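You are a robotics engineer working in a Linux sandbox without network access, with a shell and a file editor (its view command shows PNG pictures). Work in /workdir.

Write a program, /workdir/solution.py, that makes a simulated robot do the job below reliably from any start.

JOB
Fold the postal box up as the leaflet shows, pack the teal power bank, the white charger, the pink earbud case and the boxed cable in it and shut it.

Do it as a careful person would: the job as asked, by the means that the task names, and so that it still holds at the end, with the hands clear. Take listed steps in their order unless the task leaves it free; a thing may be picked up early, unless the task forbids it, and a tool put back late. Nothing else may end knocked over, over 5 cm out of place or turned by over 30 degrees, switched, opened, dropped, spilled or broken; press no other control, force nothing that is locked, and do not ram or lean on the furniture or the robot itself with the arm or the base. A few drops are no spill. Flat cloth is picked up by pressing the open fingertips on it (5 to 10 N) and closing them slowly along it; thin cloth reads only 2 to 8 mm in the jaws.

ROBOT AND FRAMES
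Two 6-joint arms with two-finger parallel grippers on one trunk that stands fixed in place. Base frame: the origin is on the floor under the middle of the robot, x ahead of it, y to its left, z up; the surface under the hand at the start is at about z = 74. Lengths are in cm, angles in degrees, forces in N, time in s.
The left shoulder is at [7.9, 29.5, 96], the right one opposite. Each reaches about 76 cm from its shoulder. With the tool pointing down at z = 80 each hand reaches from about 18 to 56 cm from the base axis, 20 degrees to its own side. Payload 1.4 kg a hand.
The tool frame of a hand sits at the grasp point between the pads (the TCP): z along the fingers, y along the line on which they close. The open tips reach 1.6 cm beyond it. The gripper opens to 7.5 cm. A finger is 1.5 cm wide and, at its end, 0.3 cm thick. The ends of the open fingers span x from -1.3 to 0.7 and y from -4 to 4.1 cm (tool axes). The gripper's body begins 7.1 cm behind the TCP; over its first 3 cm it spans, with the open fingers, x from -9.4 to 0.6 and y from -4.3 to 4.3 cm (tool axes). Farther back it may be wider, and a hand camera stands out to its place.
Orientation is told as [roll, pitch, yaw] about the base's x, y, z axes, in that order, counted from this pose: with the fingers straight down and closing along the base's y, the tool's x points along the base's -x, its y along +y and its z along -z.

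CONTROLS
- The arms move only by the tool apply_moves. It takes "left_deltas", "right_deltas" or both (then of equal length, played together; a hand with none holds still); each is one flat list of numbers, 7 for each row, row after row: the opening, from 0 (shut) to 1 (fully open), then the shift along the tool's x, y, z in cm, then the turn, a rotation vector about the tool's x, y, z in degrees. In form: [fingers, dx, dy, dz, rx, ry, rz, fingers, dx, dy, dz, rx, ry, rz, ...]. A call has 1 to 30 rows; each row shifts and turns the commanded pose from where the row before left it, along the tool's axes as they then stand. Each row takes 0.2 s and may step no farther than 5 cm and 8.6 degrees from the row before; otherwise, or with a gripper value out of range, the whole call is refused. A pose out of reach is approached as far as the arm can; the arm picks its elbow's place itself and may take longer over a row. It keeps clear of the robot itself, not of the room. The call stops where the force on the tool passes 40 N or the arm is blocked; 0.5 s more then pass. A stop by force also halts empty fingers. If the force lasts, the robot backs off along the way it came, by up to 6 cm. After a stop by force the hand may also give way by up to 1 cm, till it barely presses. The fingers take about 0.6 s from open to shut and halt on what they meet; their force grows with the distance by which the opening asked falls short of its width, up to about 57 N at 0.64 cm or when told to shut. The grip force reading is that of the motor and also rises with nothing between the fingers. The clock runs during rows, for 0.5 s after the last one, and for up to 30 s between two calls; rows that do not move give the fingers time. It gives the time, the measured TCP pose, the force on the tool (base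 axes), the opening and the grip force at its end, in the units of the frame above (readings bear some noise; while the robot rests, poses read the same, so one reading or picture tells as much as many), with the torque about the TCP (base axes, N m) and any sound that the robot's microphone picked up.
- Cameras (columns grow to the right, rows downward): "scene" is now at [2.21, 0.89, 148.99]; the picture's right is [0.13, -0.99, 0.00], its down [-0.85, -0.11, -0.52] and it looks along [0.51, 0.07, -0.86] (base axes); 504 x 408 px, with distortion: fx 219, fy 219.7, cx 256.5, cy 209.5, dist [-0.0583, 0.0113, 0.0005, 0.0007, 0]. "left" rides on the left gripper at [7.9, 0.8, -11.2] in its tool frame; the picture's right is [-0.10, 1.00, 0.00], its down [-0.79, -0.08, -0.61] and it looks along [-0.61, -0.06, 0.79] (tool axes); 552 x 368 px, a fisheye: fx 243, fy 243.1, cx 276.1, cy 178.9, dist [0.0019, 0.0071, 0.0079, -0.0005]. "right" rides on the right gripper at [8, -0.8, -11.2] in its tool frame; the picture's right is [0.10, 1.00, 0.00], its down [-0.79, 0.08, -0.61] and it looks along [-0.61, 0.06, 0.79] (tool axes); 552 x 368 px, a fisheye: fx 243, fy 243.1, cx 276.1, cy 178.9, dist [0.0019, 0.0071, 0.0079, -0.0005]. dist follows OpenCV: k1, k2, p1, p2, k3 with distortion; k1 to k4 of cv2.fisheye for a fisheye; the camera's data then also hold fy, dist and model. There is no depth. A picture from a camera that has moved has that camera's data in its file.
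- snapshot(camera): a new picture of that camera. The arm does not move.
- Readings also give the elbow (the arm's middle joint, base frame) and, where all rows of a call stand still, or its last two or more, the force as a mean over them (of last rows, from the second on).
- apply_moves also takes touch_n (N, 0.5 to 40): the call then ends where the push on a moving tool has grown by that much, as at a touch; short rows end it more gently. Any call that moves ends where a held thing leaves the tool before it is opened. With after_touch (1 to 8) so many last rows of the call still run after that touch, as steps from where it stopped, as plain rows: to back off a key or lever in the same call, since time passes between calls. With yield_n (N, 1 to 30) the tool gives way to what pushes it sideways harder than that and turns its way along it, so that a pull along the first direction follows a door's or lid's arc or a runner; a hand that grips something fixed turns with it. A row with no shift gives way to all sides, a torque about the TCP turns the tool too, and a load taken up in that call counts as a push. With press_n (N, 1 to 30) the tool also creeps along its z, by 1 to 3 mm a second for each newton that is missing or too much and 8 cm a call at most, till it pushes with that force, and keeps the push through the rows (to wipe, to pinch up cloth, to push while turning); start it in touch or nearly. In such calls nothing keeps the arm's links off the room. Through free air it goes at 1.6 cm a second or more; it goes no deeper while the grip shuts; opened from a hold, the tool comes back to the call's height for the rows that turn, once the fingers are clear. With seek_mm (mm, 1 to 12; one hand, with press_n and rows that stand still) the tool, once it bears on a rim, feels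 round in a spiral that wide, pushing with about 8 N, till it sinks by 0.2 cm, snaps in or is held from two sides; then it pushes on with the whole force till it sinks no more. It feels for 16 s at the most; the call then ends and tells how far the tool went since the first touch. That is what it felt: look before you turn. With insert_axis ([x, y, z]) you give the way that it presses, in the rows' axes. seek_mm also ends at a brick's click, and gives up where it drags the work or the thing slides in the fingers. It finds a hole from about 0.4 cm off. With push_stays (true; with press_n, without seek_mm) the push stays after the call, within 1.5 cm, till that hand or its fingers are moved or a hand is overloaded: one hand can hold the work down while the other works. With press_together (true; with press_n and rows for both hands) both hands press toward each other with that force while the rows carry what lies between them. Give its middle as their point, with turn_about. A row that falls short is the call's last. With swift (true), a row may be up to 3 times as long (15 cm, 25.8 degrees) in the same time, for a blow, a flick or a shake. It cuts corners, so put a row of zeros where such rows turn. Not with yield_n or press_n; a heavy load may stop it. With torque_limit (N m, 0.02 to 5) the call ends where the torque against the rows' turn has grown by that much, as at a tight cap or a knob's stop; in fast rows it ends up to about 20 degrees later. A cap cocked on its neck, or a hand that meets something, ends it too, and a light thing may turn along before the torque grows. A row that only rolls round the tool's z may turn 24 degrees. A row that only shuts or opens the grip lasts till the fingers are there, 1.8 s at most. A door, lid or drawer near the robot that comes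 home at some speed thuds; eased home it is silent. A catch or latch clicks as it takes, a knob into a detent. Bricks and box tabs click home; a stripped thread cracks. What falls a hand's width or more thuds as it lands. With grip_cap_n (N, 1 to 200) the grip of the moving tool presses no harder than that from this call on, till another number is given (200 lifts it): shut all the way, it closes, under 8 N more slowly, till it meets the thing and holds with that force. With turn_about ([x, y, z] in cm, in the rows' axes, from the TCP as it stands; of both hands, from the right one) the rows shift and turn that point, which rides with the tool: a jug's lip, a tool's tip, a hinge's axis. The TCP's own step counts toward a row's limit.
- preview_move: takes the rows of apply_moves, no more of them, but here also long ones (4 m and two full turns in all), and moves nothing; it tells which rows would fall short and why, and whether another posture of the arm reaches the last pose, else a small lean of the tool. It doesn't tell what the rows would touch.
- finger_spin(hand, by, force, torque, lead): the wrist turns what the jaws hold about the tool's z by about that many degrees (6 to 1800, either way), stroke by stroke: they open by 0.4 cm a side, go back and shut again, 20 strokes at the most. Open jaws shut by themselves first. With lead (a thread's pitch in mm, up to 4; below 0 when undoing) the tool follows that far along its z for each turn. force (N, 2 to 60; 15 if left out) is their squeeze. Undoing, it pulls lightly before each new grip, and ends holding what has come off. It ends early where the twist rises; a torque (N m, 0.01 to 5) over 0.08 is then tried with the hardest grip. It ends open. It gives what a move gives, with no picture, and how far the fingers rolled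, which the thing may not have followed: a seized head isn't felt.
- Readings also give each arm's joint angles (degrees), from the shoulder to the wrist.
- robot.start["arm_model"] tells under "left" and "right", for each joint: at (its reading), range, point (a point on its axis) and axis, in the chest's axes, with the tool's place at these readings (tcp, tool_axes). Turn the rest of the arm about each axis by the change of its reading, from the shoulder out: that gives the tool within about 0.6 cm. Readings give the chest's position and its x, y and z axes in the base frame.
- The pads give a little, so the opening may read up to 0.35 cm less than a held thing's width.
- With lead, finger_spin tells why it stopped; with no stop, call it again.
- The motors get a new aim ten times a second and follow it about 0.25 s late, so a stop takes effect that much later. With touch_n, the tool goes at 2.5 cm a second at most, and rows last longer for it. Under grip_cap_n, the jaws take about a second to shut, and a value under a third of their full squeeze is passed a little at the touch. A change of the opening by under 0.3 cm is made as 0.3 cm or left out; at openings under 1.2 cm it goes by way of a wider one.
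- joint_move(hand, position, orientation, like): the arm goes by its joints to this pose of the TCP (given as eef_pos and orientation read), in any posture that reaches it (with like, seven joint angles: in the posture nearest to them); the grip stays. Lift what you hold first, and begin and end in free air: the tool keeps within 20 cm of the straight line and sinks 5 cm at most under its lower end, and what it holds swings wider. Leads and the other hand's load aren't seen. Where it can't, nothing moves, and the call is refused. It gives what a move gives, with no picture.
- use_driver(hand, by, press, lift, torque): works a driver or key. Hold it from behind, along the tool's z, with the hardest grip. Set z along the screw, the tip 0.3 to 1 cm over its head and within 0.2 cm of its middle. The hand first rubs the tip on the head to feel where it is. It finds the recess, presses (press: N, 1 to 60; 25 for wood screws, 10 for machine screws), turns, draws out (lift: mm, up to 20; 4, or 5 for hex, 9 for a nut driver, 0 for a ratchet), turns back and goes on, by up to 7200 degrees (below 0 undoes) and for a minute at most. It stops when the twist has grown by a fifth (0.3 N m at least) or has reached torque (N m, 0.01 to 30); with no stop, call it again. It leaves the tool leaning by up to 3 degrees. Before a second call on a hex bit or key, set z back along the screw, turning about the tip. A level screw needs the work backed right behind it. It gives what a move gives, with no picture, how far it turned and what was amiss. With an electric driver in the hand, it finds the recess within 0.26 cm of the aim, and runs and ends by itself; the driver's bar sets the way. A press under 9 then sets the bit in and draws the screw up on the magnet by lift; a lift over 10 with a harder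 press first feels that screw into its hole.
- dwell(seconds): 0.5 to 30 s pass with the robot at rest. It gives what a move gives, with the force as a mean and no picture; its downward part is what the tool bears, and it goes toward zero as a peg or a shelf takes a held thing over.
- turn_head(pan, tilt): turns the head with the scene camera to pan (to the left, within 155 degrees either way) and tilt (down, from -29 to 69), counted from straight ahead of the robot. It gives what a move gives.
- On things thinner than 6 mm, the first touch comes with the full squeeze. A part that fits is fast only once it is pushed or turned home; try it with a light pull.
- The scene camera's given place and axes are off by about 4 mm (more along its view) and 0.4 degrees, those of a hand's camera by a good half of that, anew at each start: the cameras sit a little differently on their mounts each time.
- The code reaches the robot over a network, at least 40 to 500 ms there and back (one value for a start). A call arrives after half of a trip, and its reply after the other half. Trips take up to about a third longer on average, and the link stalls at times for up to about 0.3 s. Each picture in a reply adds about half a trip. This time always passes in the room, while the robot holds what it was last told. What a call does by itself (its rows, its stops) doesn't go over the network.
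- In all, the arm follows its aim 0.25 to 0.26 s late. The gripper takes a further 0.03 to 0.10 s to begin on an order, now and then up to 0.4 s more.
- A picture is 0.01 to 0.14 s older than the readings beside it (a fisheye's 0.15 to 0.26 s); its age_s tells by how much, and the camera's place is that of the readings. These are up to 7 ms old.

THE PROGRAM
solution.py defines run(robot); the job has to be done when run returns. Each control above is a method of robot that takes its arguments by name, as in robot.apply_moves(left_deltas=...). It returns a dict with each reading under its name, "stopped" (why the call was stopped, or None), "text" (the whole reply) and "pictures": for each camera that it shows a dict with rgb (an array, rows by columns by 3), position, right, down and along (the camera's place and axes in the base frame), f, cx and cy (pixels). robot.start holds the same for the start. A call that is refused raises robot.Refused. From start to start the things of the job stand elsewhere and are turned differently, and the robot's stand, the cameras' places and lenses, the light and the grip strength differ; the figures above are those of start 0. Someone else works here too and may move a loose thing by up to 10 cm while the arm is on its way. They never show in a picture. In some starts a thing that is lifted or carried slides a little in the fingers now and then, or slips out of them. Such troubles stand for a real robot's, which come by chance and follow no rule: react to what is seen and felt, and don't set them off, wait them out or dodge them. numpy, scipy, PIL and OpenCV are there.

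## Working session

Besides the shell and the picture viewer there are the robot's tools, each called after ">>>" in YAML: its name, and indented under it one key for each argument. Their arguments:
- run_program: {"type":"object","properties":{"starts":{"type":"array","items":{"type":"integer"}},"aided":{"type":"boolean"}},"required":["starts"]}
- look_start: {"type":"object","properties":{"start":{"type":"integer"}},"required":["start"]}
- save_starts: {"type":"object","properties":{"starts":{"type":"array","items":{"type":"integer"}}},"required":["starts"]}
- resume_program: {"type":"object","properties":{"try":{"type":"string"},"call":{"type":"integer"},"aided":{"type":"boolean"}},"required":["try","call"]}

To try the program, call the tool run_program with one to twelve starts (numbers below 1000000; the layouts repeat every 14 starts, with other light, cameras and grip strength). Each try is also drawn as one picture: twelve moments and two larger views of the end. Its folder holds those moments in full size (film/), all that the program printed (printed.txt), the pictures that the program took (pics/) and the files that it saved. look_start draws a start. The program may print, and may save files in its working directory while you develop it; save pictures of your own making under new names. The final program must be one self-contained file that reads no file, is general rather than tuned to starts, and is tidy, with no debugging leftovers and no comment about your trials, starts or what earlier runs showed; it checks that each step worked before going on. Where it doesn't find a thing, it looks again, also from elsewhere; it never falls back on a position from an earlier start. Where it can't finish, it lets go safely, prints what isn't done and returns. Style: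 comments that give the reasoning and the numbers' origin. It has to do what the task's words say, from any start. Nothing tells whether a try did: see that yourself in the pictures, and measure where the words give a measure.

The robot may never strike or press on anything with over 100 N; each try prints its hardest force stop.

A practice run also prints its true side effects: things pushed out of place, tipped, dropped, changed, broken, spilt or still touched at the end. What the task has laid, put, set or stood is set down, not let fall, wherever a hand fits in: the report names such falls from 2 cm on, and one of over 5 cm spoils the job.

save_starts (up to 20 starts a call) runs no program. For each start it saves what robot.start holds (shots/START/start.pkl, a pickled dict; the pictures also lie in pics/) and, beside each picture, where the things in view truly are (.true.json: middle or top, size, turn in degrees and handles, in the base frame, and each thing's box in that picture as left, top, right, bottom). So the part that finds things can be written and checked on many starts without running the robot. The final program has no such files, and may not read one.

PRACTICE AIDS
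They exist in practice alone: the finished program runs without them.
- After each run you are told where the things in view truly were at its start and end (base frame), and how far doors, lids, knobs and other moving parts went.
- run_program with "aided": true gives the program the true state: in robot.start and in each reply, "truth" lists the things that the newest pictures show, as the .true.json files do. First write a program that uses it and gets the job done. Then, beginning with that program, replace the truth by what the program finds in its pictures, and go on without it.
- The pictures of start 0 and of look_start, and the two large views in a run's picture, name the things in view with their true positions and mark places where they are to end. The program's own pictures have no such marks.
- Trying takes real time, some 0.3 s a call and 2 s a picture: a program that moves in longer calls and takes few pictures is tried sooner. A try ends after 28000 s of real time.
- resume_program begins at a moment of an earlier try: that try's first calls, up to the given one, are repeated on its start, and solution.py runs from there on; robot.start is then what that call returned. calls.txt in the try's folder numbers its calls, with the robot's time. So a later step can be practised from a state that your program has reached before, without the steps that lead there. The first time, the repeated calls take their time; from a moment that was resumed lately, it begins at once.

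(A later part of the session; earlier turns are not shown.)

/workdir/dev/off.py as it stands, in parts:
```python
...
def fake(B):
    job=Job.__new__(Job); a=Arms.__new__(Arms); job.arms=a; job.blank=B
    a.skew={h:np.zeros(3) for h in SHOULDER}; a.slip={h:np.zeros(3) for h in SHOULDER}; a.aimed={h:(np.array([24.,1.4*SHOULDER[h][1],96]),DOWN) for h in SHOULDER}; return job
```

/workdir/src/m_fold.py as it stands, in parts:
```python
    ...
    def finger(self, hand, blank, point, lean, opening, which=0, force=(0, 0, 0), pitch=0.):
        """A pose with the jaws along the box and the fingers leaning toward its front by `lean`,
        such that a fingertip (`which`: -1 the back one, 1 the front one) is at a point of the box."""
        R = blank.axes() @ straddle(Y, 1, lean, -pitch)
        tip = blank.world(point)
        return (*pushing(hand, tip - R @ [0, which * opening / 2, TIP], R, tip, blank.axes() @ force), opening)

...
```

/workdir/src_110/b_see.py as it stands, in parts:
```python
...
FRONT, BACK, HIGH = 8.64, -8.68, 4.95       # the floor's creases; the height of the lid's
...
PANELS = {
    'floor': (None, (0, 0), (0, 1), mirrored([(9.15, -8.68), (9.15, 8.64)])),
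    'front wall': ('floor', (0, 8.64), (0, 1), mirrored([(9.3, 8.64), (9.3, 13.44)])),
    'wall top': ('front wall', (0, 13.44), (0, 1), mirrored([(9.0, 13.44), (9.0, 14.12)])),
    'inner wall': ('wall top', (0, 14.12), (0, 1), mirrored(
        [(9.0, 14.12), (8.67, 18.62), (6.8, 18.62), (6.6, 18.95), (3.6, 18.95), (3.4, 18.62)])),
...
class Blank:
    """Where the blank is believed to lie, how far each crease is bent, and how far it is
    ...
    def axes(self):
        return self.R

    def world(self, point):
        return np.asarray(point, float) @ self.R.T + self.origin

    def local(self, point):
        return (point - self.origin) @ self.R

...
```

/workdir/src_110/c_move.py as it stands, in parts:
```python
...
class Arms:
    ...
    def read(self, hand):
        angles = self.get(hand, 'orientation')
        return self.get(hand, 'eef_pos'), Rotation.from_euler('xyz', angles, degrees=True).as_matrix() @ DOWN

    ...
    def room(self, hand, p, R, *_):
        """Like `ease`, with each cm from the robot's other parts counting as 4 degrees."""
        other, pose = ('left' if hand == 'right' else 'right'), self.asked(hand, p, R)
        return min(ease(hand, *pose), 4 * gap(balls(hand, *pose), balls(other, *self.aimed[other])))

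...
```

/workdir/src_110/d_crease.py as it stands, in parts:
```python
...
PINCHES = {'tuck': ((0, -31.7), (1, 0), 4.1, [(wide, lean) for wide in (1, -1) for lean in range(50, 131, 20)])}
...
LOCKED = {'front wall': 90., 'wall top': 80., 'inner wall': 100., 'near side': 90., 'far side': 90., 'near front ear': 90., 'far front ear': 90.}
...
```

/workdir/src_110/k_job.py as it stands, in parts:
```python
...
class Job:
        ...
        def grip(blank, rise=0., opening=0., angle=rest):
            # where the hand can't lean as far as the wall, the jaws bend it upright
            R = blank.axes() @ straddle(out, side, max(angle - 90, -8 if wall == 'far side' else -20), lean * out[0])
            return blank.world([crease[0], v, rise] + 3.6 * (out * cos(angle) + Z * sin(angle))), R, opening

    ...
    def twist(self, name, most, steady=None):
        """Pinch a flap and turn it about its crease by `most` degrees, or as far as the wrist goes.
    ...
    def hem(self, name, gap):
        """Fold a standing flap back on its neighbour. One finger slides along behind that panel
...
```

```bash
cd /workdir && cat dev/off.py | head -60; cat tmp/t8.py | head -40; cat dev/mock.py | head -80; cat tmp/sub.py
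```

```text
import glob
exec(''.join(open(f).read() for f in sorted(glob.glob('/workdir/src/*.py'))))
np.set_printoptions(suppress=True,precision=1,linewidth=200,legacy='1.25')
def fake(B):
    job=Job.__new__(Job); a=Arms.__new__(Arms); job.arms=a; job.blank=B
    a.skew={h:np.zeros(3) for h in SHOULDER}; a.slip={h:np.zeros(3) for h in SHOULDER}; a.aimed={h:(np.array([24.,1.4*SHOULDER[h][1],96]),DOWN) for h in SHOULDER}; return job
exec(open('/workdir/dev/off.py').read())
DEV.update(dry=True,loud=False)
def rightgrip(B,angle=86,lean=28,v=-4):
    out=np.array([-1.,0,0]); R=B.axes()@straddle(out,1,angle-90,lean*out[0])
    return B.world([-9.15,v,-0.2]+3.6*(out*cos(angle)+Z*sin(angle))),R
B=Blank(40.3,-19.2,0); B.bent.update({'near side':86,'far side':72}); job=fake(B); job.arms.aimed['right']=rightgrip(B)
job.arms.skew['left']=job.arms.plane('left',B.world([0,10,5]),DOWN).T@np.array([-4,-2.1,1.3]); job.arms.slip['left']=np.array([-1.8,-.6,1.2])
for name in ('near front ear','far front ear'):
  side=np.sign(PANELS[name][1][0])
  for lean,pitch in ((-28,19*side),(-28,10*side),(-28,0),(-38,19*side),(-38,10*side),(-45,19*side)):
    r=[]
    for angle,rise in ((-34,5),(-34,0),(20,0),(60,0),(90,0),(110,0),(130,0),(70,5)):
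        F,t=Blank(B.x,B.y,B.yaw,{**B.bent,name:angle}).frames()[name]
        P=job.finger('left',B,B.local(F@[side*11.9,12.1,-.65]+t)+rise*Z,lean,0,pitch=pitch)
        A=job.arms.asked('left',*P[:2]); q,sp,_=joints('left',*A)
        r.append(f"{job.arms.ease('left',*P):.0f}/{4*gap(balls('left',*A),balls('right',*job.arms.aimed['right'])):.0f}")
    print(name[:4],lean,pitch,*r,q.round())
"""Runs the job against an ideal robot, with looks that give the nominal outcome; reports tight poses."""
import sys,inspect,os
exec(open('/workdir/dev/off.py').read()); os.chdir('/workdir/tmp')
DEV.update(loud=False,draw=False); EDGE=float(sys.argv[1]); TRAYY=float(sys.argv[2]) if len(sys.argv)>2 else 20
class Mock:
    class Refused(Exception): pass
    def __init__(s):
        s.pose={'left':(np.array([33.,21,95]),DOWN),'right':(np.array([32.,-8,95]),DOWN)}; s.w={'left':7.5,'right':7.5}; s.start=s.reply(); s.time=0; s.stop=.8
    def reply(s):
        d={'stopped':None,'text':'heard: click'}
        for h,(p,R) in s.pose.items():
            d.update({h+'_eef_pos':p,h+'_orientation':Rotation.from_matrix(R@DOWN).as_euler('xyz',degrees=True),h+'_gripper_width':max(s.w[h],.8*(h=='left')),h+'_grip_force':0,h+'_ft_force':Z*18,h+'_ft_torque':0*Z})
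        return d
    def apply_moves(s,**k):
        n=len(k.get('left_deltas') or k['right_deltas'])//7; s.time+=.2*n+.8
        for i in range(n):
            for h in s.pose:
                if h+'_deltas' in k:
                    r=np.array(k[h+'_deltas'][7*i:7*i+7]); p,R=s.pose[h]; s.pose[h]=(p+R@r[1:4],R@turn(r[4:])); s.w[h]=r[0]*7.5
            for h,o in (('left','right'),('right','left')):
                if h+'_deltas' in k:
                    e,g=ease(h,*s.pose[h]),4*gap(balls(h,*s.pose[h]),balls(o,*s.pose[o]))
                    key=(STAGE[0],h,'<'.join(f'{f.function}' + f':{f.lineno}'*(j==0) for j,f in enumerate([f for f in inspect.stack(0)[3:8] if f.function not in ('move','travel','settle','shift','f')][:2])))
                    if min(e,g)<float(os.environ.get("M",3)): TIGHT[key]=min(TIGHT.get(key,(9,)),(round(min(e,g)),'ease' if e<g else 'gap'))
        return s.reply()
    def __getattr__(s,k): return lambda **kw:s.reply()
TIGHT={}; STAGE=['']
def stage(job,name):
    if name!='bring': STAGE[0]=name
def lidstate(*a): pass
def finale(job): print('calls',job.robot.calls,'time',round(job.robot.r.time))
def look(self,hand,doubt=None,states=({},)):
    at=self.held or self.blank; self.blank=Blank(at.x,at.y,at.yaw,self.blank.bent,at.tilt)
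    self.blank.bent.update(states[0])
    if (doubt or {}).get('tuck')==25: self.blank.bent.update(tuck=88,lid=90,**{'back wall':90})
def survey(self):
    self.park('left','right'); self.blank=Blank(max(44,EDGE+14),-13,5); self.edge=EDGE
    c=np.array([[33,TRAYY-7],[65,TRAYY-7],[65,TRAYY+7],[33,TRAYY+7]]); self.tray=np.linspace(c,np.roll(c,-1,axis=0),30,axis=1).reshape(-1,2); self.hover('far side',8)
def stroke(self,name): self.blank.bent[name]=79.
WHERE={n:[np.array([x,TRAYY,74.7]),90] for n,x in zip(ITEMS,(60,53,46,38))}
def find_item(view,name,near,support): return WHERE[name] if distance.cdist([WHERE[name][0][:2]],near).min()<13 else None
def itemnote(*a): pass
Job.look,Job.survey,Job.stroke=look,survey,stroke; Arms.view=lambda s,c:None; Job.has=lambda s,n:True
_st,_dn=Job.stow,Job.draw_nearer
def stow(s,n): _st(s,n); u,v,f=ITEMS[n][1]; WHERE[n]=[s.blank.world([u,v,CARD]),f+s.blank.yaw]
def dn(s,n,p): _dn(s,n,p); WHERE[n][0]=WHERE[n][0]-8*X
Job.stow,Job.draw_nearer=stow,dn
OPTIONS=dict(loud=False,maxsetbacks=0)
try: run(Mock())
finally:
    for k,v in TIGHT.items(): print(*k,v)
def sub(f,a,b):
    f='/workdir/src/'+f
    s=open(f).read(); assert s.count(a)==1,(f,a,s.count(a)); open(f,'w').write(s.replace(a,b))
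```

```bash
cd /workdir && cat > tmp/t9.py <<'EOF'
exec(open('/workdir/dev/off.py').read())
DEV.update(dry=True,loud=False)
BENT={**LOCKED,'near back ear':88,'far back ear':88,'back wall':35,'lid':7}
def setup(x,y,yaw,tilt,bent):
    B0=Blank(x,y,0); job=fake(B0)
    p,R,_=job.finger('left',B0,[0,FRONT-0.35,2],0,0,pitch=18); grip=(B0.local(p),B0.axes().T@R)
    B=Blank(x,y,yaw,None,tilt); B.bent.update(bent); job.blank=B
    job.arms.aimed['left']=(B.world(grip[0]),B.axes()@grip[1]); return job
for pose in ((39,-5,-46,19),(40.5,-5,-46,19),(42,-5,-46,19),(39,-7.5,-46,19),(39,-5,-46,0),(39,-5,-46,10),(39,-5,-25,10),(39,-8,0,0)):
  for bw,ld in ((35,7),(30,3),(42,10)):
    job=setup(*pose,{**BENT,'back wall':bw,'lid':ld})
    print(pose,bw,ld,job.hem('far wing',.8),job.hem('near wing',.8), round(job.arms.room('left',*job.arms.aimed['left'])))
EOF
python tmp/t9.py; grep -h -A3 "wing" runs/110_start28/detail.txt | head -40
```

```text
(39, -5, -46, 19) 35 7 ((1, 10), 21) ((1, 10), 26) 47
(39, -5, -46, 19) 30 3 ((1, 10), 27) ((1, 10), 23) 47
(39, -5, -46, 19) 42 10 ((1, 10), 12) ((1, 10), 18) 47
(40.5, -5, -46, 19) 35 7 ((1, 10), 21) ((1, 10), 28) 44
(40.5, -5, -46, 19) 30 3 ((1, 10), 28) ((1, 10), 24) 44
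(40.5, -5, -46, 19) 42 10 ((1, 10), 12) ((1, 10), 20) 44
(42, -5, -46, 19) 35 7 ((1, 10), 21) ((1, 10), 30) 39
(42, -5, -46, 19) 30 3 ((1, 10), 28) ((1, 10), 26) 39
(42, -5, -46, 19) 42 10 ((1, 10), 11) ((1, 10), 21) 39
(39, -7.5, -46, 19) 35 7 ((1, 10), 18) ((1, 10), 24) 46
(39, -7.5, -46, 19) 30 3 ((1, 10), 23) ((1, 10), 19) 46
(39, -7.5, -46, 19) 42 10 ((1, 10), 10) ((1, 10), 18) 46
(39, -5, -46, 0) 35 7 ((1, 18), 10) ((1, 26), -9) 56
(39, -5, -46, 0) 30 3 ((1, 26), 9) ((1, 34), -20) 56
(39, -5, -46, 0) 42 10 ((1, 10), 21) ((1, 10), -1) 56
(39, -5, -46, 10) 35 7 ((1, 10), 26) ((1, 10), 12) 52
(39, -5, -46, 10) 30 3 ((1, 10), 10) ((1, 26), 1) 52
(39, -5, -46, 10) 42 10 ((1, 10), 26) ((1, 10), 19) 52
(39, -5, -25, 10) 35 7 ((1, 10), 12) ((1, 18), -9) 50
(39, -5, -25, 10) 30 3 ((1, 10), 13) ((1, 18), -25) 50
(39, -5, -25, 10) 42 10 ((1, 10), 8) ((1, 26), 11) 50
(39, -8, 0, 0) 35 7 ((1, 10), -32) ((1, 10), -29) 28
(39, -8, 0, 0) 30 3 ((1, 10), -39) ((1, 10), -15) 28
(39, -8, 0, 0) 42 10 ((1, 10), -27) ((1, 10), -47) 28
== far wing call 603
far wing 0 to 178 (1, 10) 2
  v51 r c608 0.79 at 39.6,-4.4,-45 t19 err[-0.4 -0.   0. ] [-0.7 -2.3 -2.6] [-0.2  0.1  0.1]
  closed 0.2
  v52 r c619 0.81 at 39.4,-5.5,-45 t19 err[-0.4 -0.7 -0.6] [ 4.  -1.3 -2.8] [-0.2  0.2  0.1] lid 2/7 tuck 0/-6 far wing 92/88
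== near wing call 619
near wing 0 to 178 (1, 10) 4
  v53 r c622 0.82 at 40.9,-6.5,-45 t20 err[ 1.2 -1.8 -1.3] [ 4.6  0.9 -2.3] [-0.3  0.2  0. ] tuck 0/-6
  closed 0.2
  v54 r c633 0.80 at 40.8,-5.8,-46 t18 err[ 0.5 -1.3  0.6] [ 0.7 -4.6 -1.3] [-0.3  0.1  0.2] tuck 0/-6 near wing 90/88
== tuck call 633
tuck 0 to 100 (1, 70) 4
  v55 r c638 0.66 at 41.6,-7.5,0 t2 err[1.7 0.4 0.1] [-2.8 -6.6 -1.1] [-0.2  0.1  0.1] back wall 39/29
--
  v96 s c946 0.92 at 39.5,-6.9,1 err[0. 0. 0.] near wing 82/88
  v97 r c949 0.80 at 40.3,-7.1,1 err[0. 0. 0.] [ 4.7 -3.6 -1.8] [-0.3  0.2 -0.4] back wall 81/87 tuck 60/86 near wing 82/88
== shut call 949
  v98 r c953 0.88 at 40.2,-7.0,0 err[0. 0. 0.] [ 0.2 -4.4 -2.3] [-0.1  0.1 -0.1] back wall 89/87 tuck 60/86 near wing 82/88
  v99 l c956 0.78 at 40.2,-7.0,0 err[0. 0. 0.] [-0.1 -1.3 -2. ] [-0.2  0.3 -0.3] tuck 58/86 near wing 82/88 far side 94/89
over 87,94,86 | 88,88? | 89,90? [ 0. -1. -0.] [-0.  0.  1.] [40.0, -6.7] 0 
  v100 l c969 0.77 at 40.2,-7.0,0 err[ 0.2 -0.3  0.3] [ 0.  -1.  -1.7] [-0.   0.4 -0. ] lid 90/94 tuck 54/86 near wing 82/88
low 87,94,86 | 88,88? | 89,90? [-2.  0.  0.] [-0.  1.  0.] [40.0, -6.7] 0 
SETBACK the lid does not come down 972
```

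```bash
cd /workdir && cat > tmp/t10.py <<'EOF'
exec(open('/workdir/tmp/t9.py').read().split('for pose in')[0])
import itertools
for pose in ((39,-5,-46,19),(41,-6,-46,19),(39,-7.5,-46,19),(39,-5,-40,19),(39,-5,-52,19),(39,-5,-46,25),(39,-5,-46,13)):
  for bw,ld in ((35,7),):
   for sk in ((0,0,0),(3,-3,-2.5),(-3,3,2.5)):
    job=setup(*pose,{**BENT,'back wall':bw,'lid':ld}); job.arms.skew['right']=np.array(sk,float)
    out=[]
    for name in ('far wing','near wing'):
      s=np.sign(PANELS[name][1][0])
      for lean in (10,18,26,34):
        PINCHES[name]=((s*11.8,-26.6),(0,1),3.96,[(1,lean)])
        r=job.twist(name,174,{'back wall':48,'lid':4}); out.append(f'{r[0]}/{r[2]}')
      out.append('|')
    print(pose,sk,*out)
EOF
python tmp/t10.py
```

```text
(39, -5, -46, 19) (0, 0, 0) 174/12 27/10 13/4 174/-3021 | 174/12 174/7 27/11 13/9 |
(39, -5, -46, 19) (3, -3, -2.5) 174/7 27/5 174/-3014 174/-3027 | 174/12 67/4 27/10 13/8 |
(39, -5, -46, 19) (-3, 3, 2.5) 174/12 174/6 27/5 174/-3016 | 174/12 174/10 40/5 27/5 |
(41, -6, -46, 19) (0, 0, 0) 174/10 27/7 174/-3014 174/-3031 | 174/12 174/7 40/4 27/6 |
(41, -6, -46, 19) (3, -3, -2.5) 174/5 13/6 174/-3019 174/-3029 | 174/12 67/5 27/12 27/5 |
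(41, -6, -46, 19) (-3, 3, 2.5) 174/12 40/5 13/7 174/-3022 | 174/12 174/10 40/6 27/7 |
(39, -7.5, -46, 19) (0, 0, 0) 174/11 27/8 174/-3009 174/-3021 | 174/12 174/8 40/5 27/6 |
(39, -7.5, -46, 19) (3, -3, -2.5) 174/7 13/5 174/-3014 174/-3026 | 174/12 174/5 27/11 27/5 |
(39, -7.5, -46, 19) (-3, 3, 2.5) 174/12 174/6 13/5 174/-3016 | 174/12 174/11 54/4 27/7 |
(39, -5, -40, 19) (0, 0, 0) 174/9 27/5 174/-3015 174/-3034 | 174/12 174/7 40/7 27/9 |
(39, -5, -40, 19) (3, -3, -2.5) 174/4 174/-3007 174/-3021 174/-3026 | 174/12 174/4 40/5 27/8 |
(39, -5, -40, 19) (-3, 3, 2.5) 174/12 27/10 174/-3009 174/-3024 | 174/12 174/11 54/5 27/10 |
(39, -5, -52, 19) (0, 0, 0) 174/12 174/4 27/5 174/-3016 | 174/12 174/5 27/7 174/-3015 |
(39, -5, -52, 19) (3, -3, -2.5) 174/10 27/9 13/5 174/-3020 | 174/11 40/6 27/5 174/-3018 |
(39, -5, -52, 19) (-3, 3, 2.5) 174/12 174/8 27/10 13/6 | 174/12 174/8 27/8 13/4 |
(39, -5, -46, 25) (0, 0, 0) 27/7 13/5 174/-3028 174/-3029 | 54/4 27/7 13/8 174/-3037 |
(39, -5, -46, 25) (3, -3, -2.5) 13/7 174/-3022 174/-3030 174/-3032 | 40/4 27/6 13/7 174/-3038 |
(39, -5, -46, 25) (-3, 3, 2.5) 40/5 13/10 174/-3028 174/-3025 | 174/6 27/9 13/9 174/-3029 |
(39, -5, -46, 13) (0, 0, 0) 174/12 174/12 174/5 174/-3005 | 174/12 174/12 174/11 54/4 |
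(39, -5, -46, 13) (3, -3, -2.5) 174/12 174/10 27/6 174/-3009 | 174/12 174/12 174/8 40/5 |
(39, -5, -46, 13) (-3, 3, 2.5) 174/12 174/12 174/9 27/5 | 174/12 174/12 174/12 174/5 |
```

```bash
cd /workdir && cat > tmp/t10.py <<'EOF'
exec(open('/workdir/tmp/t9.py').read().split('for pose in')[0])
import itertools
for pose,st in (((39,-5,-46,13),48),((41,-7,-46,13),48),((39,-5,-46,10),48),((39,-5,-46,10),52),((39,-5,-46,7),52),((39,-5,-50,10),50)):
  for bw,ld in ((30,3),(42,10)):
   for sk in ((3,-3,-2.5),(-3,3,2.5)):
    job=setup(*pose,{**BENT,'back wall':bw,'lid':ld}); job.arms.skew['right']=np.array(sk,float)
    out=[]
    for name in ('far wing','near wing'):
      s=np.sign(PANELS[name][1][0])
      for lean in (10,18,26,34):
        PINCHES[name]=((s*11.8,-26.6),(0,1),3.96,[(1,lean)])
        r=job.twist(name,174,{'back wall':st,'lid':4}); out.append(f'{r[0]}/{r[2]}' if r[2]>0 else '-')
      out.append('|')
    print(pose,st,bw,ld,sk[0],*out)
EOF
python tmp/t10.py; grep -h -A6 "^== far wing" runs/110_start*/detail.txt runs/104*/detail.txt| grep -v "^==" | cut -c1-170 | grep -v closed | head -50
```

```text
(39, -5, -46, 13) 48 30 3 3 174/12 174/10 27/9 - | 174/7 174/8 174/8 40/4 |
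(39, -5, -46, 13) 48 30 3 -3 174/12 174/12 174/9 27/7 | 174/7 174/8 174/10 174/5 |
(39, -5, -46, 13) 48 42 10 3 174/12 174/9 - - | 174/12 174/12 174/8 40/5 |
(39, -5, -46, 13) 48 42 10 -3 174/12 174/12 174/9 - | 174/12 174/12 174/12 174/5 |
(41, -7, -46, 13) 48 30 3 3 174/12 174/7 27/5 - | 174/9 174/7 174/8 54/4 |
(41, -7, -46, 13) 48 30 3 -3 174/12 174/12 174/6 - | 174/8 174/7 174/9 174/6 |
(41, -7, -46, 13) 48 42 10 3 174/12 174/6 - - | 174/12 174/12 174/8 54/4 |
(41, -7, -46, 13) 48 42 10 -3 174/12 174/12 174/6 - | 174/12 174/12 174/12 174/6 |
(39, -5, -46, 10) 48 30 3 3 174/12 174/12 174/6 - | - - - - |
(39, -5, -46, 10) 48 30 3 -3 174/12 174/12 174/12 174/5 | - - - - |
(39, -5, -46, 10) 48 42 10 3 174/12 174/12 174/5 - | 174/12 174/12 174/12 174/6 |
(39, -5, -46, 10) 48 42 10 -3 174/12 174/12 174/12 174/5 | 174/12 174/12 174/12 174/11 |
(39, -5, -46, 10) 52 30 3 3 174/12 174/11 27/11 - | - - - - |
(39, -5, -46, 10) 52 30 3 -3 174/12 174/12 174/9 27/9 | - - - - |
(39, -5, -46, 10) 52 42 10 3 174/12 174/11 27/5 - | 174/12 174/12 174/9 40/6 |
(39, -5, -46, 10) 52 42 10 -3 174/12 174/12 174/9 27/5 | 174/12 174/12 174/12 174/6 |
(39, -5, -46, 7) 52 30 3 3 174/12 174/12 174/7 27/4 | - - - - |
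(39, -5, -46, 7) 52 30 3 -3 174/12 174/12 174/12 174/6 | - - - - |
(39, -5, -46, 7) 52 42 10 3 174/12 174/12 174/7 - | 174/12 174/12 174/12 174/7 |
(39, -5, -46, 7) 52 42 10 -3 174/12 174/12 174/12 174/6 | 174/12 174/12 174/12 174/12 |
(39, -5, -50, 10) 50 30 3 3 174/12 174/12 174/6 27/7 | - - - - |
(39, -5, -50, 10) 50 30 3 -3 174/10 174/12 174/12 174/5 | - - - - |
(39, -5, -50, 10) 50 42 10 3 174/12 174/12 174/6 - | 174/12 174/12 174/10 40/5 |
(39, -5, -50, 10) 50 42 10 -3 174/12 174/12 174/12 174/5 | 174/12 174/12 174/12 174/7 |
far wing 0 to 178 (1, 10) 2
  v51 r c608 0.79 at 39.6,-4.4,-45 t19 err[-0.4 -0.   0. ] [-0.7 -2.3 -2.6] [-0.2  0.1  0.1]
  v52 r c619 0.81 at 39.4,-5.5,-45 t19 err[-0.4 -0.7 -0.6] [ 4.  -1.3 -2.8] [-0.2  0.2  0.1] lid 2/7 tuck 0/-6 far wing 92/88
near wing 0 to 178 (1, 10) 4
--
far wing 0 to 178 (1, 10) 4
  v48 r c587 0.80 at 38.9,-5.6,-47 t18 err[ 0.3 -0.8  0.2] [-1.2  1.  -1.7] [0.1 0.  0.2]
  v49 r c599 0.78 at 38.8,-5.4,-46 t19 err[ 0.1 -0.4 -0.2] [-1.4  0.6 -2. ] [0.2 0.  0.1] back wall 24/33 lid 18/6 tuck 0/-6 far wing 104/87
near wing 0 to 178 (1, 10) 4
--
far wing 0 to 178 (1, 10) 4
  v61 r c719 0.76 at 39.4,-5.9,-45 t18 err[-0.4 -0.7  1.1] [1.5 2.8 0.4] [-0.2  0.2 -0.1]
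  v62 r c730 0.70 at 39.1,-4.8,-45 t20 err[-0.5  0.4 -1.4] [-0.9  5.3  0.2] [-0.1  0.  -0.2] far wing 94/87
near wing 0 to 178 (1, 10) 4
--
far wing 0 to 178 (1, 10) 3
  v56 r c690 0.75 at 38.9,-8.7,-46 t19 err[-0.2 -0.2 -0.1] [ 0.  -0.6 -4.6] [ 0.1 -0.1  0.2]
  v57 r c701 0.76 at 39.2,-9.1,-45 t18 err[ 0.4 -0.4 -1.4] [ 3.  -0.1 -4.6] [ 0.  -0.1  0.2] lid 0/6 far wing 91/88
near wing 0 to 178 (1, 10) 4
```

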